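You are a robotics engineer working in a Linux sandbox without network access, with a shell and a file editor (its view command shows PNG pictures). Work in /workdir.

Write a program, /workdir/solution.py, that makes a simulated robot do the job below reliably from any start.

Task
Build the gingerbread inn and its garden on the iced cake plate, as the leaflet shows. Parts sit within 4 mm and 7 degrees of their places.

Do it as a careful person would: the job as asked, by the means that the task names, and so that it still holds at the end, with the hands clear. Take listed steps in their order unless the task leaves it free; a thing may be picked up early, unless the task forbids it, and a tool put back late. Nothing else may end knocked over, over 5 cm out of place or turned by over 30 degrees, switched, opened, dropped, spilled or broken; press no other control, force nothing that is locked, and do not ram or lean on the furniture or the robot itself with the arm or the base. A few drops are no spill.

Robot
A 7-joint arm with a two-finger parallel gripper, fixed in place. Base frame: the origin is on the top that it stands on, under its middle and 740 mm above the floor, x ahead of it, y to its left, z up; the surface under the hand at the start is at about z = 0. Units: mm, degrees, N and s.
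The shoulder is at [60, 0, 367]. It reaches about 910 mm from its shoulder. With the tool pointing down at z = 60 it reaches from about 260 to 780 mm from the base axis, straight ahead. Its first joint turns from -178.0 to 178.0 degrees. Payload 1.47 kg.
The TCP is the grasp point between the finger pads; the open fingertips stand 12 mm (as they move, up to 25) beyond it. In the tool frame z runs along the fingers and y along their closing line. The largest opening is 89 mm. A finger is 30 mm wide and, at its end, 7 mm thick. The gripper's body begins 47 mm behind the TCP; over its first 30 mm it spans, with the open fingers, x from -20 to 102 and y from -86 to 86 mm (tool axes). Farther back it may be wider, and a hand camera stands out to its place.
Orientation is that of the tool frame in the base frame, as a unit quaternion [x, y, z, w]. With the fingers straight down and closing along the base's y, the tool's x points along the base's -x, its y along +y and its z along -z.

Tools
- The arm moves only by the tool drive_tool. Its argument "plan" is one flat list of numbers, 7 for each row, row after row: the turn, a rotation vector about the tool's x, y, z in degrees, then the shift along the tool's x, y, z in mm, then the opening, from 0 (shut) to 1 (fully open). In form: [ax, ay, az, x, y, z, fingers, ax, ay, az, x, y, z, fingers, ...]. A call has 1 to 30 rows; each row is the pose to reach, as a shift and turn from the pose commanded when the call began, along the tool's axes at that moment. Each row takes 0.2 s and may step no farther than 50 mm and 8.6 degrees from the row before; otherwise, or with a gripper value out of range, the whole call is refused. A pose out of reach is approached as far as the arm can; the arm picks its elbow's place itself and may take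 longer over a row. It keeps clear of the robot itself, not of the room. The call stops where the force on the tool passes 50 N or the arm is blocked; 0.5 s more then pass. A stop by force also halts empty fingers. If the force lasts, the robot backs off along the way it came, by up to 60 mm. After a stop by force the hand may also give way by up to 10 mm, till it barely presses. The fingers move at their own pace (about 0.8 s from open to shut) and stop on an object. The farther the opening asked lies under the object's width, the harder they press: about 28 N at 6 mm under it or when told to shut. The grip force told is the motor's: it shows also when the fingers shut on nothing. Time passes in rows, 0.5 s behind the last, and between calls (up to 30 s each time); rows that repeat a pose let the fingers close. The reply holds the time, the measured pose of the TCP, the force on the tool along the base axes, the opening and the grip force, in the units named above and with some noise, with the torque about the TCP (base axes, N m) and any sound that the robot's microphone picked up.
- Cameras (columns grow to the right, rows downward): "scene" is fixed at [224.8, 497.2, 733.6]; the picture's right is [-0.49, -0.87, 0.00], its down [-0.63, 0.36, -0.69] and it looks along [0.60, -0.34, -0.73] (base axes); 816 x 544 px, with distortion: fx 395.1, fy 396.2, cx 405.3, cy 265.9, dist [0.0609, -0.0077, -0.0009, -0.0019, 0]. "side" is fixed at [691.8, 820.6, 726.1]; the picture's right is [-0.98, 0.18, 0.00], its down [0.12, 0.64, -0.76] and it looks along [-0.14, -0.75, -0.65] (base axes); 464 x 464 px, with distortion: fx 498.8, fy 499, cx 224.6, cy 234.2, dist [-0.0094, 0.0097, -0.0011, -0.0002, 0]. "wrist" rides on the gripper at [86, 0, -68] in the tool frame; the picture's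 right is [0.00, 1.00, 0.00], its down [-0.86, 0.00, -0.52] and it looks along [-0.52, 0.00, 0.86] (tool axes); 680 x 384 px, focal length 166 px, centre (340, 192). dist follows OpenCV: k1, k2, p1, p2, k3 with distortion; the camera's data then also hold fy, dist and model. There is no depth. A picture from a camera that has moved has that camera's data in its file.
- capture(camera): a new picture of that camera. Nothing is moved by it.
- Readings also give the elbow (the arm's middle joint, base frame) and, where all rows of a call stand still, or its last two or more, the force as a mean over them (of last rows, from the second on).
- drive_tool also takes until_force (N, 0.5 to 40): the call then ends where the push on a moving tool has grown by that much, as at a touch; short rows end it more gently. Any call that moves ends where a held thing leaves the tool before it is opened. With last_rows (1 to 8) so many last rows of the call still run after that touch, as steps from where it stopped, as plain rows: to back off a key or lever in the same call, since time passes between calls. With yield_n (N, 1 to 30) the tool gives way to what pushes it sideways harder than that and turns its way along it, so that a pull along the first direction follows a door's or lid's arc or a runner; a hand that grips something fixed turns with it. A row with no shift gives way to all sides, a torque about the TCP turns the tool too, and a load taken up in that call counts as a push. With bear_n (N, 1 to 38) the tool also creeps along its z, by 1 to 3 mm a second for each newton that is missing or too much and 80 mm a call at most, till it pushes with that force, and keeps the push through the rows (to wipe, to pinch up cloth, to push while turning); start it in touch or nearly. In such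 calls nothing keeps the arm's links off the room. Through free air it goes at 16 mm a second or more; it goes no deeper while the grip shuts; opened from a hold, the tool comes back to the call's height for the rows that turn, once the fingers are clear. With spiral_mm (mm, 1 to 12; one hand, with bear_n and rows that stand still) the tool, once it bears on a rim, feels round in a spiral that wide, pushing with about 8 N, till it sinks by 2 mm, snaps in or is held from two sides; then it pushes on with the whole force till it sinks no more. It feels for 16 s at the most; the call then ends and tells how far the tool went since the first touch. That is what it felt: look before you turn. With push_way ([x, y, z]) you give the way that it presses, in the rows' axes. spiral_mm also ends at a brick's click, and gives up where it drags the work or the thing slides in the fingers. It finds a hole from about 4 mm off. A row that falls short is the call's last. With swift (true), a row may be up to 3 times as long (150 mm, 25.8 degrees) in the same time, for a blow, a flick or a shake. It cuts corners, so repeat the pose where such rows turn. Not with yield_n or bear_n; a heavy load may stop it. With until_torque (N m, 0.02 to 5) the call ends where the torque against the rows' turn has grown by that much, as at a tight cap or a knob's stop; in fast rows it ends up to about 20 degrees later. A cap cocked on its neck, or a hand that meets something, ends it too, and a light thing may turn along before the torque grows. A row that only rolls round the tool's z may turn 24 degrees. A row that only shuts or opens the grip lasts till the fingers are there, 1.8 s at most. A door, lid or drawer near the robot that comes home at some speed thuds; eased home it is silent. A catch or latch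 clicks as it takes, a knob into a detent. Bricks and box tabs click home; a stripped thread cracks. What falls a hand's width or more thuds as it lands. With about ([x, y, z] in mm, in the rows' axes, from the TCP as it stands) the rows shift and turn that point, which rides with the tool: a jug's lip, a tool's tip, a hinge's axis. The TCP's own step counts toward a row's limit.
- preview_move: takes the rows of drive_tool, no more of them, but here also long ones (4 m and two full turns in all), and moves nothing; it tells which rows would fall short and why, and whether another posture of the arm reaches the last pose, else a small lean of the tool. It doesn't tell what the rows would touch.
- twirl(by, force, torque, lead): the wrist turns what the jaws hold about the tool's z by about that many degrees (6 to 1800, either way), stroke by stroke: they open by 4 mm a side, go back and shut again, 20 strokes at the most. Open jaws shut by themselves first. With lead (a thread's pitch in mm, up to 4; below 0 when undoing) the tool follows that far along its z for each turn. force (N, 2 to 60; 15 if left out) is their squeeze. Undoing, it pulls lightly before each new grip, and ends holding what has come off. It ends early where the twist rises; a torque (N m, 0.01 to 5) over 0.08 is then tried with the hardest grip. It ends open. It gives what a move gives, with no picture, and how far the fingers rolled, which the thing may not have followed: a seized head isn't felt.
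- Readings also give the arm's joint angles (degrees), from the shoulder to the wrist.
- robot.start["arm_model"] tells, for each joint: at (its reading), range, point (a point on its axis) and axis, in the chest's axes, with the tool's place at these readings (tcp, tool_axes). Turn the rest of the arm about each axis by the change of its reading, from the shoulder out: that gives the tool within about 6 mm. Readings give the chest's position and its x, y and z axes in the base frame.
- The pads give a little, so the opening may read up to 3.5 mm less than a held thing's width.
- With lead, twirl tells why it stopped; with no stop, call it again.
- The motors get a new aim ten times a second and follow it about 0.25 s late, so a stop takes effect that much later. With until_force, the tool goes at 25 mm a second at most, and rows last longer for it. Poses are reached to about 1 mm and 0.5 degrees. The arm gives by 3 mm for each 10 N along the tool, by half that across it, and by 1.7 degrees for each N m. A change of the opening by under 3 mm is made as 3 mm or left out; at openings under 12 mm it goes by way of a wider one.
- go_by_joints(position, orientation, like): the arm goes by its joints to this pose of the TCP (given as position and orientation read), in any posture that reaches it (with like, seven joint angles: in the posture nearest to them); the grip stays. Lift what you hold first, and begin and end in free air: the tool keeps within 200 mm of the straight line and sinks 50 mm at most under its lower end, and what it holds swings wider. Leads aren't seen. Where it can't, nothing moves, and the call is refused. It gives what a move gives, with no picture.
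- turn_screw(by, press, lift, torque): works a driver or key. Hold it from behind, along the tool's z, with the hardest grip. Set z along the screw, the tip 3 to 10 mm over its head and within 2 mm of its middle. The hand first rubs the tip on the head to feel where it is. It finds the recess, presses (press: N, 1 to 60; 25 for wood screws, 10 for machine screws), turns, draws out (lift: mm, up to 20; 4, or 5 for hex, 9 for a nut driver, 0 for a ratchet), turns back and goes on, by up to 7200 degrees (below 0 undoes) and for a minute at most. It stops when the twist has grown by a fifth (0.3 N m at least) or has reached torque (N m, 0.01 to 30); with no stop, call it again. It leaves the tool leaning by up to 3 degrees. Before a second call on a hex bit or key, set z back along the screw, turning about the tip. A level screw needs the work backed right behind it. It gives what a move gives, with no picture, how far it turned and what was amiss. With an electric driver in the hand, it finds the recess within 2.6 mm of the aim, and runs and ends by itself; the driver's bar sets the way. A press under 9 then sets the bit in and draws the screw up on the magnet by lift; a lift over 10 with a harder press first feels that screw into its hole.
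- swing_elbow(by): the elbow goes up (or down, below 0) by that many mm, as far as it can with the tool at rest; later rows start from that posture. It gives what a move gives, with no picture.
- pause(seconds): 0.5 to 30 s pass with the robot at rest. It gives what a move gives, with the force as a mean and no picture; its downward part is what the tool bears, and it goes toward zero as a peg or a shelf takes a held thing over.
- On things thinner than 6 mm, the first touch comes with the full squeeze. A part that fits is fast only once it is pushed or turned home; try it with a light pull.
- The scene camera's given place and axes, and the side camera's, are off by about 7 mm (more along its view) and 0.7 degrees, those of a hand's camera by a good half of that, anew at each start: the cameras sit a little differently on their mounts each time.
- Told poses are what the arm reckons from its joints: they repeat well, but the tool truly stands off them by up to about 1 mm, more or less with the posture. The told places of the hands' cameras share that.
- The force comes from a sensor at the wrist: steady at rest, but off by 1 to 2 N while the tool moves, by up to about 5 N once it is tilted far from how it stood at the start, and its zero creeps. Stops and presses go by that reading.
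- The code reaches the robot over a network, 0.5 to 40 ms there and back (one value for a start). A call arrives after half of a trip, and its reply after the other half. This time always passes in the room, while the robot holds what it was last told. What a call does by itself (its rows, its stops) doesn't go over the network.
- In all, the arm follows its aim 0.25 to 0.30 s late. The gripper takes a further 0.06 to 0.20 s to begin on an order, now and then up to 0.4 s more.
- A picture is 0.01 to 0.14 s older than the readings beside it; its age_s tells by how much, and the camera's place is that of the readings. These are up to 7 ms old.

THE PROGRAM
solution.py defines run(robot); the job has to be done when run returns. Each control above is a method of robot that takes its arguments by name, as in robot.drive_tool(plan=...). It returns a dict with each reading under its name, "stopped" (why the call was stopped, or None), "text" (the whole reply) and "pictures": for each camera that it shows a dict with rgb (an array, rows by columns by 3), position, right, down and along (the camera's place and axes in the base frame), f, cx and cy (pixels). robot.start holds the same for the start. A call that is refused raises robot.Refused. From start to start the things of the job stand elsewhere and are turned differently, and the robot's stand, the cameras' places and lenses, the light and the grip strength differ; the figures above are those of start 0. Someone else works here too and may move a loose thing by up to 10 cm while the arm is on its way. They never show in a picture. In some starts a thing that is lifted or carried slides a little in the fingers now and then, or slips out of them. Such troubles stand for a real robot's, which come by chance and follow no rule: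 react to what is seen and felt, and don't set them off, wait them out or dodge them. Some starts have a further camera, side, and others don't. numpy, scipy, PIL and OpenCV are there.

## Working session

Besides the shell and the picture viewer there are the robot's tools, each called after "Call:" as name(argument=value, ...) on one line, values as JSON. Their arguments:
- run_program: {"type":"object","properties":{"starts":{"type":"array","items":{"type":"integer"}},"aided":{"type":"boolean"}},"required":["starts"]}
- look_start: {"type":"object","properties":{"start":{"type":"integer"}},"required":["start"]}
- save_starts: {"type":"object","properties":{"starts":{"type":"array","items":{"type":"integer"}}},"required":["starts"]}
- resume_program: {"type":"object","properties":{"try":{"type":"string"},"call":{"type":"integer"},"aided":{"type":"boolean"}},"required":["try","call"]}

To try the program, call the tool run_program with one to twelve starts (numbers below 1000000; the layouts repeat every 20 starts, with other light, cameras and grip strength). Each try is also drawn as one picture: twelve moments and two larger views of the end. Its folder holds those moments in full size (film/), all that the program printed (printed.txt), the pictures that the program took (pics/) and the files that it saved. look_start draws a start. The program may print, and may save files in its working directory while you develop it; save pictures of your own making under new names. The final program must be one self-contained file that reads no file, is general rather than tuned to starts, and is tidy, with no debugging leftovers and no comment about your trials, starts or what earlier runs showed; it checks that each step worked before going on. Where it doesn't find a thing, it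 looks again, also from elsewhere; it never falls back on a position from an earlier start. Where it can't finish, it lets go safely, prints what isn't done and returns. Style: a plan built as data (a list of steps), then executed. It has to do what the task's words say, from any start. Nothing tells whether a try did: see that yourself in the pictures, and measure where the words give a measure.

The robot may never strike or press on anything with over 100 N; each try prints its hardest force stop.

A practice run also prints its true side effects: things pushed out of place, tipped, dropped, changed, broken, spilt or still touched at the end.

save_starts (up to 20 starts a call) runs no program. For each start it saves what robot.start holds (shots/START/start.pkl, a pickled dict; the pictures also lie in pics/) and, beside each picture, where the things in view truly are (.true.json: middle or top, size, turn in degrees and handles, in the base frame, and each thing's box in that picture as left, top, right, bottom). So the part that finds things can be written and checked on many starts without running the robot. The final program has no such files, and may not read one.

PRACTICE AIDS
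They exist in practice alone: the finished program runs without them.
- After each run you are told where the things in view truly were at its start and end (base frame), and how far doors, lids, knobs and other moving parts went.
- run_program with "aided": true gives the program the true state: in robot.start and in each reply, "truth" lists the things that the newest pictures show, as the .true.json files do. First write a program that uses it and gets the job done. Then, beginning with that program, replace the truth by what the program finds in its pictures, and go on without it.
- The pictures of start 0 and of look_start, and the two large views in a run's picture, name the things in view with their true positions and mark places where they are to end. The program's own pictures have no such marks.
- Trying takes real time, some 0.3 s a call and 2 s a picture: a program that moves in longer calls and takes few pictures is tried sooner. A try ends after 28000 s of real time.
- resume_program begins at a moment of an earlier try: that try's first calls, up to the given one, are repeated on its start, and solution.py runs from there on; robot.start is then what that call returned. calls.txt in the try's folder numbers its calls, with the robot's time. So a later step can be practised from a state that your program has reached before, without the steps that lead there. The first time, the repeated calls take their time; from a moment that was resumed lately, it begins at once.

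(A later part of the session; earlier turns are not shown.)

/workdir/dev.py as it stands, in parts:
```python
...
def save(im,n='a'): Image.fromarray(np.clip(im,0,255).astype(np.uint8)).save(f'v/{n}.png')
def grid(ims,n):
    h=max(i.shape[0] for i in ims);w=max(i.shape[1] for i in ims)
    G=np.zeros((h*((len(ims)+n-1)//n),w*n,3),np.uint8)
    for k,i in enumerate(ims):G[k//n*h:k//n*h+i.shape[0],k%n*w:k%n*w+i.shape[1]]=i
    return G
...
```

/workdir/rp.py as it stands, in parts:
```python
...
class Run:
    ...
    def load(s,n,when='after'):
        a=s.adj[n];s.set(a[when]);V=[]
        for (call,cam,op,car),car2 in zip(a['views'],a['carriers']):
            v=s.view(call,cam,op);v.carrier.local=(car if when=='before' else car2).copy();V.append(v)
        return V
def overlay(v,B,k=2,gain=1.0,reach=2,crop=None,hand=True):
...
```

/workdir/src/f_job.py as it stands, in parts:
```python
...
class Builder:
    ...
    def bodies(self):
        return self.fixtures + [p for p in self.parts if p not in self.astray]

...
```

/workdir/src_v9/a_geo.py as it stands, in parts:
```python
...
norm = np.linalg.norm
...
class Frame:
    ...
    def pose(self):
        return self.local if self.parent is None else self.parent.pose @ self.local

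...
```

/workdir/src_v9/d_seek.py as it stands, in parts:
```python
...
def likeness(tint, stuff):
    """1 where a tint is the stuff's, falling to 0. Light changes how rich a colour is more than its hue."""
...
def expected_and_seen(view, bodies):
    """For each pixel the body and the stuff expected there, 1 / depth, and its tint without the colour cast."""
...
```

View /workdir/v/a.png

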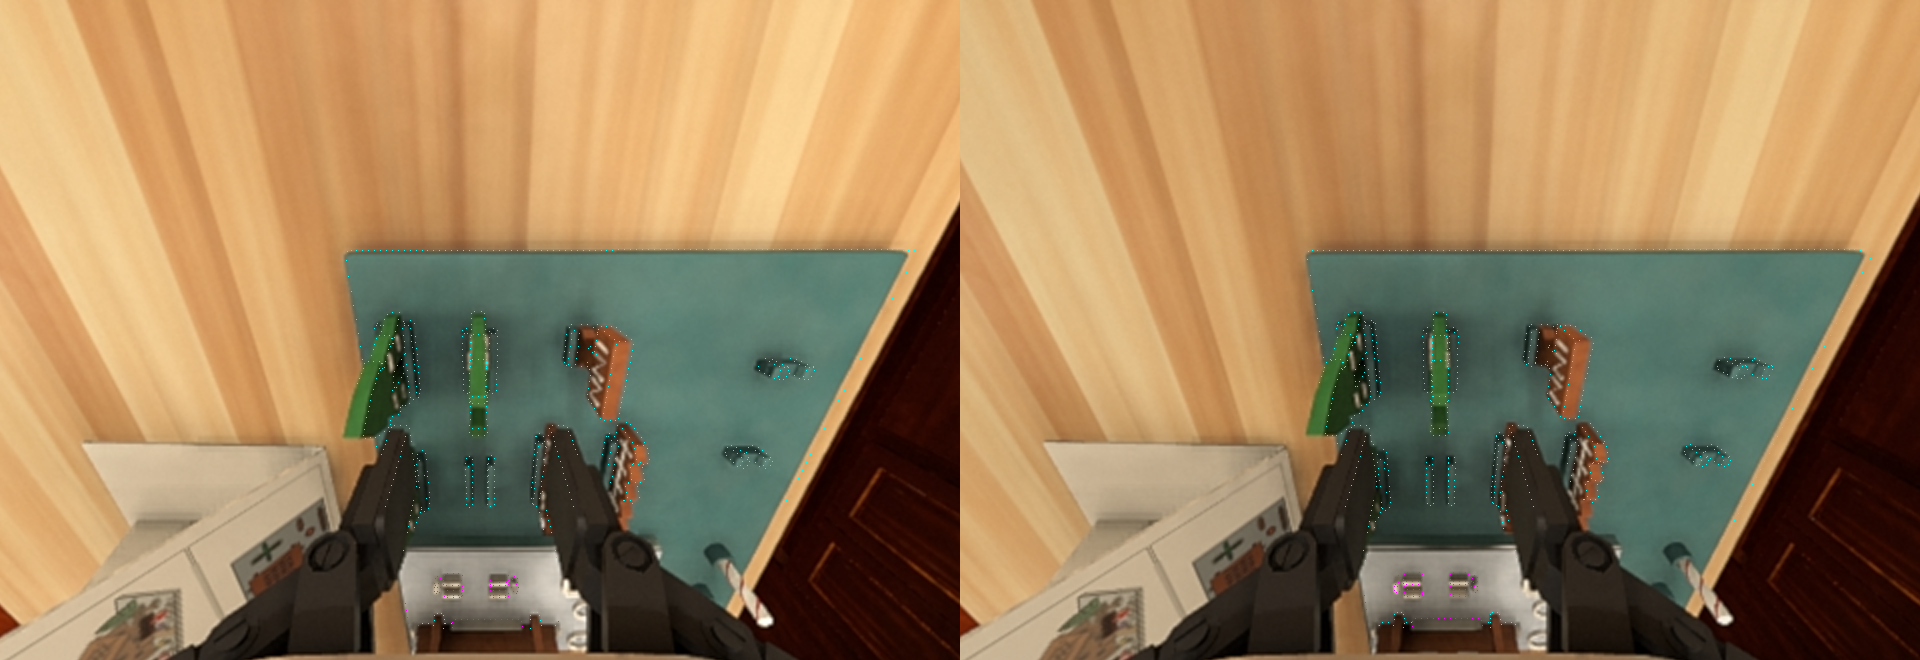

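```bash
cd /workdir; cat src/d_seek.py; cat dbg.py; cat load.py
```

```text
# ---------------------------------------------------------------- finding a part that has gone astray


def likeness(tint, stuff):
    """1 where a tint is the stuff's, falling to 0. Light changes how rich a colour is more than its hue."""
    colour = PALETTE[STUFFS.index(stuff)]
    rich = norm(colour[:2])
    a, b = colour[:2] / rich
    axes = np.array([(a, b, 0), (-b, a, 0), (0, 0, 1)]).T / (0.07 + 0.17 * rich, 0.06 + 0.05 * rich, 0.15)
    return np.exp(-0.5 * (((tint - colour) @ axes) ** 2).sum(-1))


def expected_and_seen(view, bodies):
    """For each pixel the body and the stuff expected there, 1 / depth, and its tint without the colour cast."""
    shown = bodies + view.hand
    label, near = view.draw(shown)
    stuffs = np.array([STUFFS.index(b.stuff) for b in shown] + [STUFFS.index("other")])[label]
    tint = tints(cv2.GaussianBlur(view.rgb, (0, 0), 0.6))
    neutral = np.isin(stuffs, [STUFFS.index("board"), STUFFS.index("icing")])
    if neutral.sum() > 500:
        tint -= np.median(tint[neutral] - PALETTE[stuffs[neutral]], 0)
    return label, stuffs, near, tint


def presence(views, bodies):
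    """For each part that the views should show well: how much of it has its colour (1 is all)."""
    sums = collections.defaultdict(lambda: np.zeros(2))
    for view in views:
        label, _, _, tint = expected_and_seen(view, bodies)
        for number, body in enumerate(bodies):
            if isinstance(body, Part) and norm(body.pose[:3, 3] - view.pose[:3, 3]) < 280:
                stuffs = ("mint", "stripe") if body.stuff == "mint" else (body.stuff,)
                alike = np.max([likeness(tint[label == number], stuff) for stuff in stuffs], 0) > 0.05
                sums[body] += alike.sum(), len(alike)
    return {part: alike / count for part, (alike, count) in sums.items() if count > 100}


@functools.cache
def skin(shape, count):
    """Points spread evenly over a solid, each with its normal as long as the area that it stands for."""
    rng, points, normals = np.random.default_rng(0), [], []
    areas = np.array([np.cross(p, np.roll(p, -1, 0)).sum(0) / 2 for p in (shape.points[f] for f in shape.faces)])
    for face, area in zip(shape.faces, areas):
        corners = shape.points[face]
        u = (corners[1] - corners[0]) / norm(corners[1] - corners[0])
        axes = np.array([u, np.cross(area, u) / norm(area)])
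        flat = np.float32((corners - corners[0]) @ axes.T)
        wanted = max(1, round(count * norm(area) / norm(areas, axis=1).sum()))
        shares = (rng.random(2) + np.outer(range(20 * wanted), (0.7549, 0.5698))) % 1
        spots = flat.min(0) + np.ptp(flat, axis=0) * shares
        spots = spots[[cv2.pointPolygonTest(flat, tuple(spot), False) >= 0 for spot in spots]][:wanted]
        points.append(corners[0] + spots @ axes)
        normals += [area / wanted] * len(spots)
    return np.float32(np.vstack(points)), np.float32(normals)


class Traces:
    """How much each pixel of a view speaks for a part, rather than for what would show there without it. Where the
    model doesn't know what that is, a pixel counts little, unless the search is bold and the pixel stands out."""

    def __init__(self, view, part, bodies, bold):
        self.view, self.shape = view, part.shape
        _, stuffs, self.near, tint = expected_and_seen(view, [b for b in bodies if b is not part])
        fine, broad = (tints(np.float32(cv2.medianBlur(np.uint8(view.rgb), size))) for size in (3, 61))
        ordinary = np.exp(-0.5 * (norm(fine - broad, axis=-1) / 0.1) ** 2)

        def looks_like(stuff):
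            if stuff == "other":
                return np.clip(ordinary, 0.1, 0.4) if bold else 0.4
            return np.maximum(likeness(tint, stuff), 0.25 * likeness(tint, TRIMS.get(stuff, stuff)))

        behind = np.max([looks_like(STUFFS[n]) * cv2.dilate(np.uint8(stuffs == n), np.ones((3, 3)))
                         for n in np.unique(stuffs)], 0)
        odds = (looks_like(part.stuff) + 0.03) / (behind + 0.03)
        self.image = cv2.GaussianBlur(np.float32(np.log(odds) / 3), (0, 0), 0.8)

    def at(self, seen):
        """The image's values at points in the camera's frame; 0 where they are hidden."""
        uv = self.view.pixels(seen)
        shows = self.view.inside(uv) & (lookup(self.near, uv) * (seen[..., 2] - 2) < 1) & (seen[..., 2] > 30)
        return shows * lookup(self.image, uv)

    def total(self, poses, count):
        """For a stack of poses, the sum of the image over what would show of the part."""
        points, normals = skin(self.shape, count)
        T = np.float32(inv(self.view.pose) @ poses)
        turns, shifts = T[:, :3, :3], T[:, :3, 3]
        seen = (turns.reshape(-1, 3) @ points.T).reshape(len(T), 3, -1).transpose(0, 2, 1) + shifts[:, None]
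        facing = -np.einsum("ni,nij->nj", shifts, turns) @ normals.T - (points * normals).sum(1)
        return (np.maximum(facing, 0) / np.maximum(norm(seen, axis=-1), 30) ** 3 * self.at(seen)).sum(1)


def jiggled(poses, middle, turns, shifts):
    """Poses turned about the part's middle and shifted, along the base's axes."""
    moved = poses.copy()
    moved[:, :3, :3] = Rotation.from_rotvec(turns, degrees=True).as_matrix() @ poses[:, :3, :3]
    moved[:, :3, 3] += (poses - moved)[:, :3, :3] @ middle + shifts
    return moved


def right_way_up(part):
    """The part's pose; where it looks the same turned over, the most upright of those poses."""
    turns = {"ridge": range(0, 360, 2), "stick": (0, 180), "roof": (0, 180)}.get(part.kind, (0,))
    return min((part.pose @ shift(*part.middle) @ turn("x", a) @ shift(*-part.middle) for a in turns), key=tilt)


def locate(views, part, bodies, board, rng, bold):
    """The pose, standing or lying anyhow, at which the part best accounts for the views; None if they don't show it."""
    traces = [Traces(view, part, bodies, bold) for view in views]
    grid = np.mgrid[-280:281:5, -280:281:5, 4:170:5].reshape(3, -1).T + views[0].carrier.pose[:3, 3] * (1, 1, 0)
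    odds = np.maximum(sum(t.at(apply(inv(t.view.pose), grid)) for t in traces) - 1.1, 0) ** 2
    if not odds.any():
        return None
    size = np.ptp(part.shape.points, axis=0).max()

    def scores(poses, count):
        corners = part.shape.points @ poses[:, :3, :3].transpose(0, 2, 1) + poses[:, None, :3, 3]
        sunk = np.maximum((ground_under(corners, board) - corners[..., 2]).max(1) - 0.5, 0)
        score = sum(t.total(poses, count) for t in traces)
        return score - 0.03 * sunk * abs(score)

    def climb(poses, freedom):
        for rounds, kept, tries, step, count in ((8, 120, 14, 0.14, 150), (14, 30, 24, 0.07, 300),
                                                 (20, 8, 40, 0.04, 600), (12, 2, 60, 0.015, 1500)):
            poses = poses[np.argsort(-scores(poses, count))[:kept]]
            for _ in range(rounds):
                moves = rng.normal(size=(kept * tries, 6)) * rng.random((kept * tries, 1)) * freedom * step
                moves[::tries] = 0
                poses = np.repeat(poses, tries, 0)
                poses = jiggled(poses, part.middle, moves[:, :3] * 170, moves[:, 3:] * (size / 2 + 15))
                poses = poses[np.arange(kept) * tries + scores(poses, count).reshape(kept, tries).argmax(1)]
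        return max(zip(scores(poses, count), poses), key=lambda pair: pair[0])

    spots = grid[rng.choice(len(grid), 6000, p=odds / odds.sum())]
    upright = np.tile(np.eye(4), (len(spots), 1, 1))
    tumbles, yaws = Rotation.random(len(spots), rng).as_rotvec(degrees=True), rng.random((len(spots), 1)) * 180 * UP
    anyhow = jiggled(upright, part.middle, tumbles, spots - part.middle)
    upright = jiggled(upright, part.middle, yaws, spots * (1, 1, 0) + part.home[2, 3] * UP)
    free, standing = climb(np.vstack([anyhow, upright[:2000]]), 1), climb(upright[:1000], (0, 0, 1, 1, 1, 0))
    return standing[1] if standing[0] > 0.95 * free[0] else free[1]


# ==== development hooks (not part of the final program)
import pickle, time, traceback
np.set_printoptions(precision=1, suppress=True, linewidth=200)
_LOG = open("log.txt", "w", buffering=1)
_S = dict(b=None, pics=0, t=0, call=0, truth=None, n=0)
def log(*a): print(f"[{_S['call']:3d} {_S['t']:6.1f}]", *a, file=_LOG)
def _frames(b): return dict(board=b.board, plate=b.plate, mount=b.arm.mount, hand=b.arm.hand, **{f"{p.name}#{i}": p for i, p in enumerate(b.parts)})
def _name(f):
    return next((k for k, v in _frames(_S['b']).items() if v is f), None)
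def _state(b): return {k: (f.local.copy(), _name(f.parent) if f.parent is not None else None) for k, f in _frames(b).items()}
_vinit = View.__init__
def _vi(self, picture, mount=None, opening=OPEN):
    _vinit(self, picture, mount, opening); self.call, self.opening = _S['call'], opening
    self.cam = 'wrist' if mount else ('scene' if self.size[0] > 600 else 'side')
View.__init__ = _vi
_adj = adjust
_ADJ = []
def adjust(views, bodies, loose, reaches, *a, **k):
    b = _S['b']; before = _state(b); st = {f: f.local for f in loose}; t = time.process_time()
    vs = [(v.call, v.cam, v.opening, v.carrier.local.copy()) for v in views]
    r = _S['adj'] = _adj(views, bodies, loose, reaches, *a, **k)
    _ADJ.append(dict(views=vs, before=before, after=_state(b), loose={_name(f): s for f, s in loose.items() if _name(f)}, reaches=reaches, carriers=[v.carrier.local.copy() for v in views]))
    pickle.dump(_ADJ, open("adj.pkl", "wb"))
    log(f"  fit{len(_ADJ)-1}", " | ".join(f"{_name(f) or 'view'} {to_six(inv(st[f]) @ f.local)} {r[f] if r[f][1] else ''}" for f in loose), f"{time.process_time()-t:.1f}s")
    return r
class _Robot:
    def __init__(self, robot): self._r = robot; self.start = robot.start; self.Refused = robot.Refused
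    def __getattr__(self, name):
        f = getattr(self._r, name)
        def call(**k):
            r = f(**k); _S['call'] += 1; _S['t'] = r.get('t', _S['t'])
            if 'truth' in r: _S['truth'] = r['truth']
            if name == 'capture' and r.get('truth'): _S['pending'] = r['truth']
            if name != 'capture':
                b = _S['b']; P = inv(b.plate.pose)
                log(f"    {name[:5]} n{len(k.get('plan', []))//7} {dict((a, np.rint(v) if a == 'like' else v) for a, v in k.items() if a not in ('plan', 'position', 'orientation', 'push_way')) or ''} at {apply(P, r['position'])} F {P[:3,:3] @ r['contact_force']} w {r['grip_width']} g {r['gripper_force']} J {np.rint(r['joint angles']).astype(int)}", (r['stopped'] or '')[:70],
                    ' // '.join(l for l in r['text'].split('\n') if not l.startswith('stopped') and l.split(':')[0] not in ('t', 'mean force', 'position', 'orientation', 'contact_force', 'moment', 'grip_width', 'gripper_force', 'joint angles', 'elbow', "joints allow a turn about the tool's z of", 'chest position', 'chest axes')))
            return r
        return call
_KIND = {'gingerbread side wall': 'wall', 'gingerbread gable': 'gable', 'gingerbread roof': 'roof', 'split fir biscuit': 'split fir', 'pointed fir biscuit': 'pointed fir', 'gingerbread fence': 'fence', 'gingerbread sign': 'sign', 'short peppermint stick': 'stick'}
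_look = Arm.look
def _lk(self, *a, **k):
    v = _look(self, *a, **k); b = _S['b']; tr = _S.pop('pending', None); out = []
    for t in tr or []:
        ps = [p for p in b.parts if p.kind == _KIND.get(t['name'])]
        if not ps: continue
        mid = lambda p: apply(p.pose, (p.shape.points.min(0) + p.shape.points.max(0)) / 2)
        p = min(ps, key=lambda p: norm(mid(p) - t['centre'])); e = (t['centre'] - mid(p)) @ p.pose[:3, :3]
        if p is b.held or norm(e) > 3: out.append(f"{_name(p)} {e} tilt {t['tilt']}/{np.degrees(np.arccos(min(1, p.pose[2, 2]))):.0f} yaw {(t['yaw'] - heading(p.pose[:, 0]) + 90) % 180 - 90:.0f}")
    if out and _S['call'] > 12: log("      truth-model:", " ; ".join(out[:4]))
    return v
Arm.look = _lk
def _trace(name):
    f = getattr(Builder, name)
    def g(self, *a, **k):
        d = [(_name(x) if isinstance(x, Frame) else f"{x.kind}@{x.place[:2,3]}" if isinstance(x, Step) else f"c{x.cost:.0f} w{x.jaws.width} tool{to_six(x.tool @ DOWN)} lean {180 - tilt(x.source @ x.tool):.0f}->{180 - tilt(x.place @ x.tool):.0f} to {to_six(inv(self.board.pose) @ x.place)}" if isinstance(x, Grip) else '') for x in a]
        log(name, *d)
        try: return f(self, *a, **k)
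        except Trouble as e:
            log("!! TROUBLE in", name, e); raise
    setattr(Builder, name, g)
for _n in ("survey", "pick", "put", "search", "recognise", "set_down", "doubt", "stand_up", "review", "untwist", "make_room"):
    if hasattr(Builder, _n): _trace(_n)
_se = Builder.search
def _sel(self, part):
    _se(self, part); T = inv(self.board.pose) @ part.pose
    log("FOUND" if part not in self.astray else "MISSED", _name(part), apply(T, part.middle), f"up {T[2, :3].round(2).tolist()}")
Builder.search = _sel
_tw = Linkage.twist
def _twl(self, joints, poses):
    c = _tw(self, joints, poses); _S.setdefault('tw', []).append(c); return c
Linkage.twist = _twl
_tr = Builder.travel
def _trl(self, goal):
    _S['tw'] = []; t = time.process_time()
    try: return _tr(self, goal)
    finally:
        if len(_S['tw']) > 1: log("DETOUR", len(_S['tw']), f"direct {_S['tw'][0]:.0f} best {min(_S['tw']):.0f} {time.process_time() - t:.1f}s")
Builder.travel = _trl
_pres = presence
def presence(views, bodies):
    r = _S['pres'] = _pres(views, bodies); return r
_sits = Builder.sits
def _sl(self, part, place, views, *a):
    ok = _sits(self, part, place, views, *a); L = _ADJ[-1]['after'][_name(part)][0] if _ADJ else place; f, e = _S.get('adj', {}).get(part, (0, 0))
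    mm, dg = apart(L @ shift(*part.middle), place @ shift(*part.middle))
    log("SITS", part.name, len(views), f"share {_S.get('pres', {}).get(part, 1):.2f} hits {f}/{e} off {mm:.1f} {dg:.1f}", "" if ok else "NO!"); return ok
Builder.sits = _sl
_feel = Arm.feel
def _fl(self, goal, *a, **k):
    import sys
    r = _feel(self, goal, *a, **k); fr = sys._getframe(1); b = _S['b']
    if fr.f_code.co_name == 'seat': g = fr.f_locals['goal']; log("SEAT", b.held.name, fr.f_locals['n'], f"{self.over(g):.1f}", (self.tool - g)[:3, 3] @ b.plate.pose[:3, :2])
    return r
Arm.feel = _fl
_binit = Builder.__init__
def _bi(self, *a): _S['b'] = self; _binit(self, *a)
Builder.__init__ = _bi
_run = run
def run(robot):
    try: _run(_Robot(robot))
    except Exception:
        log(traceback.format_exc()); print(traceback.format_exc()[-600:])
    b = _S['b']; log("END plate", to_six(b.plate.pose)); pickle.dump(_state(b), open("end.pkl", "wb"))
from dev import *
import glob as _g
for _f in sorted(_g.glob('src/*.py')): exec(compile(open(_f).read(),_f,'exec'))

View.project=lambda self,points: self.pixels(apply(inv(self.pose), points))
```

```bash
cd /workdir; export OMP_NUM_THREADS=1; nproc; ls runs | tr '\n' ' '; cat > pr1.py <<'E'
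from rp import *
import multiprocessing as mp
def one(name):
    out=[]
    try: R=Run(name)
    except Exception as e: return out
    for n,a in enumerate(R.adj):
        if len(a['views'])!=1 or len(a['loose'])!=1 or '#' not in list(a['loose'])[0]: continue
        try: V=R.load(n)
        except Exception as e: continue
        B=R.b.bodies();v=V[0]
        label,_,_,tint=expected_and_seen(v,B)
        for number,body in enumerate(B):
            if isinstance(body,Part) and body.parent is R.b.board and norm(body.pose[:3,3]-v.pose[:3,3])<280:
                m=label==number
                if m.sum()<=100: continue
                stuffs=("mint","stripe") if body.stuff=="mint" else (body.stuff,)
                t=tint[m]
                alike=np.max([likeness(t,s) for s in stuffs],0)>0.05
                board=likeness(t,'board')>0.05
                out.append((name,n,[k for k,f in R.F.items() if f is body][0],int(m.sum()),alike.mean(),(board&~alike).mean(),np.median(t[~alike],0) if (~alike).any() else np.zeros(3),list(a['loose'])[0]))
    return out
if __name__=='__main__':
    names=[os.path.basename(os.path.dirname(p)) for p in sorted(glob.glob('runs/*/adj.pkl')) if int(os.path.basename(os.path.dirname(p))[:3])>=18]
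    with mp.Pool(os.cpu_count()) as P: res=sum(P.map(one,names),[])
    pickle.dump(res,open('pr1.pkl','wb'))
    print(len(names),len(res))
    for r in sorted(res,key=lambda r:r[4])[:60]: print(r[0],r[1],r[2],r[3],f"{r[4]:.2f} board {r[5]:.2f}",r[6],r[7])
E
time python3 pr1.py
```

```text
1
002_start3 003_start8 004_start3 005_start3 006_start3 007_start3 008_start3 009_start3 010_start0 010_start12 010_start3 010_start8 011_start0 011_start14 011_start3 011_start8 012_start0 012_start14 012_start3 012_start8 013_start0 013_start1 013_start10 013_start11 013_start12 013_start13 013_start14 013_start2 013_start4 013_start5 013_start6 013_start7 014_start15 014_start16 014_start17 014_start18 015_start0 015_start1 015_start19 015_start5 016_start0 016_start1 016_start19 016_start5 017_start24 017_start30 017_start32 017_start37 017_start38 017_start39 018_start22 018_start23 018_start25 018_start26 018_start27 018_start28 018_start31 018_start32 018_start35 018_start36 019_start23 020_start0 021_start25 022_start0 022_start1 022_start2 022_start3 022_start4 022_start5 022_start6 022_start7 023_start40 023_start41 023_start42 023_start43 023_start44 023_start45 023_start46 023_start48 023_start50 024_start51 024_start52 024_start53 024_start54 024_start55 024_start56 025_start57 025_start58 025_start59 025_start60 025_start61 025_start62 025_start63 025_start64 025_start65 025_start66 025_start67 025_start68 026_start70 026_start71 026_start72 026_start73 026_start74 026_start75 026_start76 026_start77 026_start78 026_start79 026_start80 027_start105 027_start110 027_start119 027_start96 027_start99 028_start81 028_start82 028_start83 028_start84 028_start85 028_start86 028_start87 028_start88 028_start89 028_start90 028_start91 028_start92 029_start85 030_start85 031_start85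 032_start45 032_start58 032_start65 032_start81 032_start83 032_start84 032_start85 032_start86 033_start86 034_start200 034_start202 034_start207 034_start208 034_start211 034_start213 034_start216 034_start217 63 4656
018_start31 51 purple gumdrop#19 403 0.00 board 1.00 [-0.22 -0.08  0.06] purple gumdrop#19
022_start1 98 yellow gumdrop#16 435 0.00 board 1.00 [-0.19 -0.08  0.08] yellow gumdrop#16
022_start3 152 yellow gumdrop#16 674 0.00 board 0.00 [ 0.47 -0.48  0.04] purple gumdrop#19
023_start45 59 red gumdrop#18 399 0.00 board 1.00 [-0.19 -0.09  0.04] red gumdrop#18
023_start50 59 red gumdrop#18 436 0.00 board 1.00 [-0.21 -0.08  0.05] red gumdrop#18
024_start52 62 red gumdrop#18 232 0.00 board 1.00 [-0.25 -0.09  0.02] orange gumdrop#17
024_start54 79 purple gumdrop#19 445 0.00 board 1.00 [-0.24 -0.08  0.04] purple gumdrop#19
024_start55 59 red gumdrop#18 370 0.00 board 1.00 [-0.22 -0.07  0.06] red gumdrop#18
025_start58 47 orange gumdrop#17 386 0.00 board 1.00 [-0.21 -0.08  0.04] orange gumdrop#17
025_start67 59 red gumdrop#18 452 0.00 board 1.00 [-0.21 -0.07  0.09] red gumdrop#18
031_start85 12 pointed fir#9 6662 0.00 board 0.00 [-0.77  0.23  0.2 ] split fir#7
031_start85 12 stick#14 1215 0.00 board 0.00 [ 0.61 -0.24 -0.35] split fir#7
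031_start85 24 split fir#7 2653 0.00 board 0.02 [-0.82  0.22 -0.03] split fir#7
031_start85 24 yellow gumdrop#16 278 0.00 board 0.00 [ 0.5  -0.81 -0.2 ] split fir#7
031_start85 50 stick#13 491 0.00 board 0.00 [ 0.87 -1.02 -0.03] purple gumdrop#19
031_start85 50 stick#14 164 0.00 board 0.00 [ 0.87 -0.94 -0.04] purple gumdrop#19
031_start85 50 red gumdrop#18 735 0.00 board 0.79 [-0.3  -0.05  0.08] purple gumdrop#19
031_start85 50 purple gumdrop#19 461 0.00 board 1.00 [-0.35 -0.06  0.1 ] purple gumdrop#19
031_start85 91 fence#11 953 0.00 board 0.14 [-0.37  0.04  0.12] fence#11
031_start85 91 stick#14 2163 0.00 board 0.00 [ 0.69 -0.89 -0.2 ] fence#11
031_start85 99 stick#14 344 0.00 board 0.01 [ 0.59 -0.64 -0.24] stick#14
032_start86 11 yellow gumdrop#16 322 0.00 board 0.21 [ 0.55 -0.55 -0.06] wall#1
032_start86 15 yellow gumdrop#16 255 0.00 board 0.26 [ 0.54 -0.53 -0.05] wall#1
032_start86 30 yellow gumdrop#16 568 0.00 board 1.00 [-0.29 -0.09  0.01] roof#2
032_start86 34 yellow gumdrop#16 589 0.00 board 1.00 [-0.29 -0.09  0.01] roof#3
033_start86 6 yellow gumdrop#16 582 0.00 board 0.42 [ 0.03 -0.22 -0.14] orange gumdrop#17
033_start86 6 orange gumdrop#17 427 0.00 board 0.08 [ 0.25 -0.47 -0.27] orange gumdrop#17
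033_start86 6 red gumdrop#18 352 0.00 board 0.02 [-0.48  0.05  0.04] orange gumdrop#17
033_start86 6 purple gumdrop#19 294 0.00 board 0.05 [-0.53  0.05  0.07] orange gumdrop#17
033_start86 21 yellow gumdrop#16 2415 0.00 board 0.00 [ 0.78 -1.11 -0.19] purple gumdrop#19
033_start86 21 red gumdrop#18 689 0.00 board 0.72 [-0.25 -0.02  0.19] purple gumdrop#19
033_start86 21 purple gumdrop#19 456 0.00 board 0.35 [ 0.31 -0.43  0.13] purple gumdrop#19
033_start86 25 stick#13 418 0.00 board 1.00 [-0.27 -0.06  0.09] yellow gumdrop#16
033_start86 25 yellow gumdrop#16 447 0.00 board 0.69 [-0.02 -0.09  0.03] yellow gumdrop#16
033_start86 25 red gumdrop#18 1014 0.00 board 1.00 [-0.25 -0.06  0.06] yellow gumdrop#16
033_start86 33 fence#10 758 0.00 board 0.14 [-0.15 -0.26 -0.09] sign#12
033_start86 33 sign#12 529 0.00 board 0.85 [-0.28 -0.08 -0.04] sign#12
033_start86 63 fence#10 924 0.00 board 0.13 [-0.73  0.2   0.1 ] fence#10
033_start86 63 fence#11 1445 0.00 board 0.49 [-0.38  0.07  0.17] fence#10
031_start85 12 split fir#7 3178 0.00 board 0.14 [-0.47  0.23  0.3 ] split fir#7
033_start86 67 fence#11 926 0.07 board 0.29 [ 0.04 -0.1   0.06] fence#11
022_start6 65 orange gumdrop#17 447 0.07 board 0.54 [-0.23 -0.1  -0.06] orange gumdrop#17
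031_start85 12 fence#11 2121 0.08 board 0.43 [-0.31 -0.04  0.33] split fir#7
032_start86 15 orange gumdrop#17 283 0.13 board 0.72 [-0.26 -0.09  0.01] wall#1
033_start86 33 fence#11 540 0.13 board 0.42 [ 0.04 -0.11  0.01] sign#12
034_start207 70 pointed fir#8 131 0.18 board 0.05 [-0.03 -0.23 -0.2 ] split fir#7
032_start86 11 orange gumdrop#17 374 0.18 board 0.70 [-0.25 -0.08  0.02] wall#1
034_start207 42 pointed fir#8 135 0.19 board 0.04 [-0.03 -0.22 -0.19] split fir#7
034_start207 35 pointed fir#8 136 0.20 board 0.14 [-0.05 -0.19 -0.18] split fir#7
034_start207 49 pointed fir#8 133 0.20 board 0.11 [-0.04 -0.2  -0.18] split fir#7
034_start207 63 pointed fir#8 123 0.20 board 0.07 [-0.03 -0.22 -0.16] split fir#7
034_start207 56 pointed fir#8 130 0.21 board 0.05 [-0.03 -0.22 -0.19] split fir#7
034_start207 77 pointed fir#8 101 0.24 board 0.13 [-0.03 -0.21 -0.17] split fir#7
034_start207 84 pointed fir#8 129 0.26 board 0.05 [-0.03 -0.23 -0.19] split fir#7
023_start40 31 pointed fir#9 148 0.26 board 0.22 [ 0.02 -0.27 -0.01] split fir#6
025_start67 35 pointed fir#8 182 0.27 board 0.13 [ 0.01 -0.21 -0.13] split fir#7
024_start56 70 fence#10 817 0.29 board 0.50 [-0.16 -0.11 -0.04] pointed fir#8
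022_start5 30 roof#2 1320 0.29 board 0.23 [ 0.1  -0.16 -0.01] roof#2
022_start4 50 fence#11 234 0.31 board 0.19 [ 0.09 -0.15 -0.14] split fir#7
018_start35 38 pointed fir#8 120 0.32 board 0.08 [-0.02 -0.22 -0.14] split fir#7
real	0m31.560s
user	0m56.206s
sys	0m0.802s
```

```bash
cd /workdir; export OMP_NUM_THREADS=1; cat > pr1.py <<'E'
from rp import *
def one(name):
    out=[]
    try: R=Run(name)
    except Exception as e: return out
    for n,a in enumerate(R.adj):
        ks=[k for k in a['loose'] if '#' in k]
        if len(ks)!=1: continue
        sits='plate' in a['loose']
        if not sits and len(a['views'])!=1: continue
        try: V=R.load(n,'before' if sits else 'after')
        except Exception as e: continue
        B=R.b.bodies();S=collections.defaultdict(lambda:np.zeros((4,2)))
        for v in V:
          label,_,_,tint=expected_and_seen(v,B)
          for j,k in enumerate((1,7,11,15)):
            free=cv2.dilate(np.uint8(label>=len(B)),np.ones((k,k)))==0
            for number,body in enumerate(B):
              if isinstance(body,Part) and (body is R.F[ks[0]] if sits else body.parent is R.b.board) and norm(body.pose[:3,3]-v.pose[:3,3])<280:
                m=(label==number)&free
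                stuffs=("mint","stripe") if body.stuff=="mint" else (body.stuff,)
                alike=np.max([likeness(tint[m],s) for s in stuffs],0)>0.05
                S[body][j]+=alike.sum(),m.sum()
        for body,s in S.items():
            if s[0,1]>100: out.append((name,n,[k for k,f in R.F.items() if f is body][0],s[:,1].astype(int),s[:,0]/np.maximum(s[:,1],1),ks[0],sits))
    return out
names=[os.path.basename(os.path.dirname(p)) for p in sorted(glob.glob('runs/*/adj.pkl')) if int(os.path.basename(os.path.dirname(p))[:3]) in (18,22,23,24,25,26,32,34)]
res=sum(map(one,names),[])
pickle.dump(res,open('pr1.pkl','wb'))
print(len(names),len(res))
for sits in (False,True):
  print('SITS' if sits else 'SIGHT')
  for r in sorted([r for r in res if r[6]==sits],key=lambda r:r[4][0])[:55 if not sits else 20]: print(r[0],r[1],r[2],r[3],r[4],r[5])
E
time python3 pr1.py
```

```text
61 7532
SIGHT
018_start31 51 purple gumdrop#19 [403 403 403 403] [0. 0. 0. 0.] purple gumdrop#19
022_start1 98 yellow gumdrop#16 [435 435 435 435] [0. 0. 0. 0.] yellow gumdrop#16
022_start3 152 yellow gumdrop#16 [674 674 674 674] [0. 0. 0. 0.] purple gumdrop#19
023_start45 59 red gumdrop#18 [399 399 399 399] [0. 0. 0. 0.] red gumdrop#18
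023_start50 59 red gumdrop#18 [436 436 436 436] [0. 0. 0. 0.] red gumdrop#18
024_start52 62 red gumdrop#18 [232 136  80  37] [0. 0. 0. 0.] orange gumdrop#17
024_start54 79 purple gumdrop#19 [445 445 445 445] [0. 0. 0. 0.] purple gumdrop#19
024_start55 59 red gumdrop#18 [370 370 370 370] [0. 0. 0. 0.] red gumdrop#18
025_start58 47 orange gumdrop#17 [386 386 386 386] [0. 0. 0. 0.] orange gumdrop#17
025_start67 59 red gumdrop#18 [452 452 452 452] [0. 0. 0. 0.] red gumdrop#18
032_start86 11 yellow gumdrop#16 [322 322 322 322] [0. 0. 0. 0.] wall#1
032_start86 15 yellow gumdrop#16 [255 255 255 255] [0. 0. 0. 0.] wall#1
032_start86 30 yellow gumdrop#16 [568 568 568 568] [0. 0. 0. 0.] roof#2
032_start86 34 yellow gumdrop#16 [589 589 589 589] [0. 0. 0. 0.] roof#3
022_start6 65 orange gumdrop#17 [447 447 447 447] [0.07 0.07 0.07 0.07] orange gumdrop#17
032_start86 15 orange gumdrop#17 [283 283 283 283] [0.13 0.13 0.13 0.13] wall#1
034_start207 70 pointed fir#8 [131   4   0   0] [0.18 0.   0.   0.  ] split fir#7
032_start86 11 orange gumdrop#17 [374 374 374 374] [0.18 0.18 0.18 0.18] wall#1
034_start207 42 pointed fir#8 [135   3   0   0] [0.19 0.   0.   0.  ] split fir#7
034_start207 35 pointed fir#8 [136   7   0   0] [0.2 0.  0.  0. ] split fir#7
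034_start207 49 pointed fir#8 [133   7   0   0] [0.2 0.  0.  0. ] split fir#7
034_start207 63 pointed fir#8 [123   3   0   0] [0.2 0.  0.  0. ] split fir#7
034_start207 56 pointed fir#8 [130   3   0   0] [0.21 0.   0.   0.  ] split fir#7
034_start207 77 pointed fir#8 [101   0   0   0] [0.24 0.   0.   0.  ] split fir#7
034_start207 84 pointed fir#8 [129   3   0   0] [0.26 0.   0.   0.  ] split fir#7
023_start40 31 pointed fir#9 [148   3   0   0] [0.26 0.   0.   0.  ] split fir#6
025_start67 35 pointed fir#8 [182   8   0   0] [0.27 0.12 0.   0.  ] split fir#7
024_start56 70 fence#10 [817 817 817 817] [0.29 0.29 0.29 0.29] pointed fir#8
022_start5 30 roof#2 [1320 1320 1320 1320] [0.29 0.29 0.29 0.29] roof#2
022_start4 50 fence#11 [234 107  46   6] [0.31 0.16 0.07 0.  ] split fir#7
018_start35 38 pointed fir#8 [120   0   0   0] [0.32 0.   0.   0.  ] split fir#7
025_start65 31 pointed fir#9 [248  20   0   0] [0.33 0.25 0.   0.  ] split fir#6
024_start53 65 pointed fir#8 [353  96   0   0] [0.33 0.12 0.   0.  ] split fir#7
032_start85 31 pointed fir#9 [264  27   0   0] [0.33 0.26 0.   0.  ] split fir#6
022_start5 26 roof#2 [3181 2995 2872 2755] [0.34 0.34 0.34 0.34] roof#3
023_start44 35 pointed fir#8 [181  43   3   0] [0.35 0.33 0.   0.  ] split fir#7
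025_start62 35 pointed fir#8 [135   3   0   0] [0.35 0.67 0.   0.  ] split fir#7
018_start26 35 pointed fir#8 [106   5   0   0] [0.35 0.4  0.   0.  ] split fir#7
022_start4 61 pointed fir#8 [103  12   0   0] [0.35 0.42 0.   0.  ] split fir#7
018_start31 35 pointed fir#8 [160  15   0   0] [0.35 0.4  0.   0.  ] split fir#7
024_start53 34 roof#3 [3651 3506 3414 3323] [0.35 0.35 0.35 0.35] roof#2
034_start211 41 fence#11 [117   6   0   0] [0.37 0.   0.   0.  ] split fir#7
024_start51 55 pointed fir#8 [254  28   0   0] [0.37 0.21 0.   0.  ] split fir#7
022_start6 197 red gumdrop#18 [226 143  90  45] [0.38 0.2  0.06 0.  ] purple gumdrop#19
022_start7 63 fence#11 [226  51   2   0] [0.38 0.2  0.   0.  ] split fir#7
024_start53 38 roof#3 [1350 1350 1350 1350] [0.38 0.38 0.38 0.38] roof#3
025_start57 35 pointed fir#8 [143  16   0   0] [0.38 0.19 0.   0.  ] split fir#7
024_start52 36 stick#14 [195 168 151 135] [0.38 0.4  0.41 0.43] ridge#15
025_start58 35 pointed fir#8 [104   8   0   0] [0.38 0.38 0.   0.  ] split fir#7
024_start51 31 roof#2 [1552 1552 1552 1552] [0.39 0.39 0.39 0.39] roof#2
022_start6 182 red gumdrop#18 [202 112  58  15] [0.39 0.2  0.   0.  ] purple gumdrop#19
025_start68 41 pointed fir#8 [251  22   0   0] [0.39 0.41 0.   0.  ] split fir#7
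034_start213 35 pointed fir#8 [213  16   0   0] [0.39 0.   0.   0.  ] split fir#7
018_start28 35 fence#11 [222  49  22   7] [0.4  0.59 0.55 0.14] split fir#7
022_start3 47 pointed fir#8 [222  13   0   0] [0.4  0.08 0.   0.  ] split fir#7
SITS
022_start7 212 ridge#15 [4885 4760 4690 4628] [0.02 0.02 0.02 0.02] ridge#15
022_start0 107 ridge#15 [4746 4638 4575 4515] [0.03 0.03 0.03 0.03] ridge#15
022_start7 213 ridge#15 [6292 6292 6287 6267] [0.04 0.04 0.04 0.04] ridge#15
022_start0 108 ridge#15 [6064 6060 6038 6011] [0.05 0.05 0.05 0.05] ridge#15
022_start6 82 ridge#15 [6952 6952 6943 6919] [0.06 0.06 0.05 0.05] ridge#15
022_start4 117 ridge#15 [6022 6022 6007 5984] [0.06 0.06 0.06 0.06] ridge#15
022_start3 162 ridge#15 [6332 6285 6254 6214] [0.07 0.07 0.07 0.07] ridge#15
022_start4 116 ridge#15 [4815 4694 4613 4536] [0.11 0.12 0.12 0.12] ridge#15
022_start3 161 ridge#15 [5641 5511 5421 5321] [0.16 0.16 0.16 0.16] ridge#15
022_start6 81 ridge#15 [6540 6336 6171 6003] [0.16 0.16 0.16 0.16] ridge#15
025_start66 92 pointed fir#9 [316 316 316 316] [0.2 0.2 0.2 0.2] pointed fir#9
022_start3 414 gable#4 [737 737 737 737] [0.27 0.27 0.27 0.27] gable#4
022_start3 348 gable#4 [747 747 747 747] [0.27 0.27 0.27 0.27] gable#4
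034_start200 85 pointed fir#8 [211 211 211 211] [0.31 0.31 0.31 0.31] pointed fir#8
024_start54 156 pointed fir#9 [371 371 371 371] [0.35 0.35 0.35 0.35] pointed fir#9
032_start86 66 pointed fir#9 [383 383 383 383] [0.38 0.38 0.38 0.38] pointed fir#9
032_start83 79 pointed fir#9 [155 155 155 155] [0.38 0.38 0.38 0.38] pointed fir#9
032_start86 63 pointed fir#9 [442 442 442 442] [0.43 0.43 0.43 0.43] pointed fir#9
032_start83 108 pointed fir#9 [273 273 273 273] [0.44 0.44 0.44 0.44] pointed fir#9
022_start3 310 gable#4 [710 710 710 710] [0.44 0.44 0.44 0.44] gable#4
real	8m15.868s
user	8m2.310s
sys	0m8.199s
```

```bash
cd /workdir; python3 - <<'E'
import pickle,numpy as np
np.set_printoptions(precision=2,suppress=True)
res=pickle.load(open('pr1.pkl','rb'))
for r in sorted([r for r in res if not r[6] and r[3][2]>100 and r[4][2]>0],key=lambda r:r[4][2])[:30]: print(r[0],r[1],r[2],r[3],r[4],r[5])
E
grep -h "SEAT pointed\|NO!" runs/034*/log.txt; grep -h SITS runs/034*/log.txt runs/032*/log.txt| sed 's/.*SITS //' | awk '{for(i=1;i<=NF;i++) if($i=="share") print $(i+1), $0}' | sort -n | head -12;  grep -h SITS runs/034*/log.txt runs/032*/log.txt| sed 's/.*SITS //' | awk '{for(i=1;i<=NF;i++) if($i=="off") print $(i+1), $0}' | sort -nr | head -8; grep -h SITS runs/034*/log.txt runs/032*/log.txt| sed 's/.*SITS //' | awk '{for(i=1;i<=NF;i++) if($i=="off") print $(i+2), $0}' | sort -nr | head -8; grep -c TROUBLE runs/03[24]*/log.txt
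```

```text
022_start6 65 orange gumdrop#17 [447 447 447 447] [0.07 0.07 0.07 0.07] orange gumdrop#17
032_start86 15 orange gumdrop#17 [283 283 283 283] [0.13 0.13 0.13 0.13] wall#1
032_start86 11 orange gumdrop#17 [374 374 374 374] [0.18 0.18 0.18 0.18] wall#1
024_start56 70 fence#10 [817 817 817 817] [0.29 0.29 0.29 0.29] pointed fir#8
022_start5 30 roof#2 [1320 1320 1320 1320] [0.29 0.29 0.29 0.29] roof#2
022_start5 26 roof#2 [3181 2995 2872 2755] [0.34 0.34 0.34 0.34] roof#3
024_start53 34 roof#3 [3651 3506 3414 3323] [0.35 0.35 0.35 0.35] roof#2
032_start84 35 pointed fir#8 [582 316 182  80] [0.65 0.47 0.36 0.31] split fir#7
022_start6 212 red gumdrop#18 [322 238 178 119] [0.56 0.47 0.37 0.22] purple gumdrop#19
024_start53 38 roof#3 [1350 1350 1350 1350] [0.38 0.38 0.38 0.38] roof#3
024_start51 31 roof#2 [1552 1552 1552 1552] [0.39 0.39 0.39 0.39] roof#2
025_start66 35 fence#11 [370 197 107  51] [0.56 0.5  0.4  0.14] split fir#7
024_start52 36 stick#14 [195 168 151 135] [0.38 0.4  0.41 0.43] ridge#15
024_start56 83 fence#10 [883 619 472 341] [0.52 0.42 0.43 0.57] pointed fir#8
023_start48 69 fence#10 [427 269 141  39] [0.65 0.52 0.45 0.36] sign#12
022_start6 106 yellow gumdrop#16 [305 228 171 113] [0.66 0.56 0.45 0.3 ] ridge#15
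022_start0 7 yellow gumdrop#16 [1248 1248 1248 1248] [0.45 0.45 0.45 0.45] wall#1
022_start6 150 yellow gumdrop#16 [353 280 227 173] [0.59 0.53 0.47 0.38] orange gumdrop#17
022_start4 155 fence#11 [316 292 276 260] [0.5  0.48 0.47 0.46] sign#12
022_start6 255 red gumdrop#18 [395 395 395 395] [0.49 0.49 0.49 0.49] yellow gumdrop#16
024_start52 31 stick#14 [184 160 143 127] [0.48 0.49 0.52 0.54] ridge#15
022_start6 227 red gumdrop#18 [461 461 461 461] [0.52 0.52 0.52 0.52] yellow gumdrop#16
022_start6 438 purple gumdrop#19 [245 204 166 122] [0.62 0.59 0.53 0.43] stick#13
024_start52 40 split fir#7 [457 457 457 457] [0.53 0.53 0.53 0.53] split fir#6
023_start41 74 fence#10 [530 399 273 144] [0.72 0.66 0.53 0.37] sign#12
022_start5 167 red gumdrop#18 [405 405 405 405] [0.54 0.54 0.54 0.54] stick#13
024_start52 40 fence#10 [1175 1175 1175 1175] [0.55 0.55 0.55 0.55] split fir#6
025_start59 37 split fir#7 [483 483 483 483] [0.55 0.55 0.55 0.55] split fir#6
024_start53 23 roof#3 [9304 9304 9304 9304] [0.56 0.56 0.56 0.56] gable#4
024_start52 48 fence#11 [1137 1137 1137 1137] [0.56 0.56 0.56 0.56] pointed fir#8
[189  380.2] SEAT pointed fir 0 0.1 [ 0.1 -0. ]
[218  441.3] SEAT pointed fir 0 0.2 [ 0.3 -0. ]
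[196  377.5] SEAT pointed fir 0 0.4 [ 0.5 -0.3]
[224  432.1] SEAT pointed fir 0 -0.2 [-0.  -0.3]
[365  674.0] SITS stick 1 share 0.81 hits 7/8 off 0.5 0.3 NO!
[426 1055.9] SEAT pointed fir 0 0.3 [-0.3  0.1]
[454 1110.4] SEAT pointed fir 0 0.2 [-0.7 -0. ]
[187  362.2] SEAT pointed fir 0 0.1 [0.2 0.1]
[218  423.2] SEAT pointed fir 0 0.6 [ 0.5 -0.2]
[360  674.9] SITS stick 1 share 0.91 hits 7/7 off 1.2 0.4 NO!
[270  545.1] SEAT pointed fir 0 0.0 [ 0.2 -0.1]
[300  602.7] SEAT pointed fir 0 0.2 [-0.  -0.1]
[440  851.1] SITS stick 1 share 0.89 hits 6/7 off 0.6 0.1 NO!
[199  385.8] SEAT pointed fir 0 0.3 [ 0.1 -0.2]
[225  438.7] SEAT pointed fir 0 -0.2 [0.1 0. ]
[367  687.9] SITS stick 1 share 0.81 hits 7/7 off 0.5 0.8 NO!
[196  397.2] SEAT pointed fir 0 -0.1 [-0.3 -0.1]
[225  463.2] SEAT pointed fir 0 0.0 [ 0.2 -0. ]
[189  371.9] SEAT pointed fir 0 37.9 [ 0.3 -0.3]
[193  380.7] SEAT pointed fir 1 0.3 [0.5 0.3]
[221  435.2] SEAT pointed fir 0 0.2 [-0. -0.]
0.31 pointed fir 3 share 0.31 hits 38/43 off 0.8 1.1 
0.38 pointed fir 3 share 0.38 hits 33/42 off 1.9 1.0 
0.38 pointed fir 3 share 0.38 hits 41/48 off 0.8 2.5 
0.43 pointed fir 3 share 0.43 hits 42/53 off 0.7 1.7 
0.44 pointed fir 3 share 0.44 hits 36/40 off 2.3 0.2 
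0.44 pointed fir 3 share 0.44 hits 38/48 off 0.9 1.5 
0.44 pointed fir 3 share 0.44 hits 38/48 off 1.0 1.2 
0.45 pointed fir 3 share 0.45 hits 33/43 off 0.5 1.5 
0.46 pointed fir 3 share 0.46 hits 43/50 off 1.1 1.6 
0.47 pointed fir 3 share 0.47 hits 41/51 off 0.8 1.8 
0.48 pointed fir 3 share 0.48 hits 40/45 off 1.7 0.8 
0.49 pointed fir 3 share 0.49 hits 42/51 off 0.7 1.5 
3.7 ridge 3 share 0.89 hits 191/211 off 3.7 1.2 
3.4 ridge 3 share 0.89 hits 193/217 off 3.4 1.4 
3.3 ridge 3 share 0.90 hits 200/220 off 3.3 0.8 
3.2 ridge 3 share 0.93 hits 196/221 off 3.2 1.0 
3.2 ridge 3 share 0.93 hits 194/217 off 3.2 0.9 
3.1 fence 3 share 0.72 hits 93/120 off 3.1 0.7 
3.0 ridge 3 share 0.88 hits 234/264 off 3.0 0.4 
3.0 ridge 3 share 0.87 hits 190/208 off 3.0 0.9 
2.6 fence 3 share 0.80 hits 111/125 off 1.7 2.6 
2.5 pointed fir 3 share 0.38 hits 41/48 off 0.8 2.5 
2.0 fence 3 share 0.76 hits 103/121 off 1.2 2.0 
1.9 roof 1 share 0.76 hits 17/19 off 1.6 1.9 
1.8 pointed fir 3 share 0.51 hits 33/38 off 0.9 1.8 
1.8 pointed fir 3 share 0.47 hits 41/51 off 0.8 1.8 
1.8 fence 1 share 0.86 hits 37/47 off 0.7 1.8 
1.7 pointed fir 3 share 1.00 hits 48/53 off 1.3 1.7 
runs/032_start45/log.txt:0
runs/032_start58/log.txt:0
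runs/032_start65/log.txt:2
runs/032_start81/log.txt:0
runs/032_start83/log.txt:1
runs/032_start84/log.txt:0
runs/032_start85/log.txt:0
runs/032_start86/log.txt:3
runs/034_start200/log.txt:1
runs/034_start202/log.txt:0
runs/034_start207/log.txt:7
runs/034_start208/log.txt:0
runs/034_start211/log.txt:1
runs/034_start213/log.txt:0
runs/034_start216/log.txt:0
runs/034_start217/log.txt:0
```

```bash
cd /workdir; export OMP_NUM_THREADS=1; python3 - <<'E'
from rp import *
ims=[]
for name,n in (('025_start66',92),('034_start200',85),('032_start86',66),('024_start56',70)):
    R=Run(name)
    for v in R.load(n)[:1]: ims.append(overlay(v,R.b.bodies(),crop=(100,0,580,330)))
save(grid(ims,2))
E
grep -A6 "fit92 " runs/025_start66/log.txt | grep -v drive; grep -A30 "fit92 " runs/025_start66/log.txt | grep SITS
```

```text
[358  658.1]   fit92 plate [-0. -0. -0.  0.  0. -0.] (686, 755) | pointed fir#9 [ 0.8 -0.4  1.2 -0.1  0.1  1.1] (36, 43) 0.4s
[358  658.1] SITS pointed fir 3 share 0.20 hits 36/43 off 1.3 1.5 NO!
[364  677.0]   fit93 plate [ 0.1  0.1 -0.   0.9  0.1  0.5] (475, 528) | pointed fir#9 [-0.   0.1  0.1  0.1 -0.7  0.4] (89, 103) 0.3s
[364  677.0] SITS pointed fir 3 share 0.77 hits 89/103 off 0.7 0.2 
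[358  658.1] SITS pointed fir 3 share 0.20 hits 36/43 off 1.3 1.5 NO!
[364  677.0] SITS pointed fir 3 share 0.77 hits 89/103 off 0.7 0.2 
[364  677.0] SITS pointed fir 3 share 1.00 hits 58/60 off 0.9 1.0 
[364  677.0] SITS ridge 3 share 0.85 hits 234/262 off 2.7 0.2 
```

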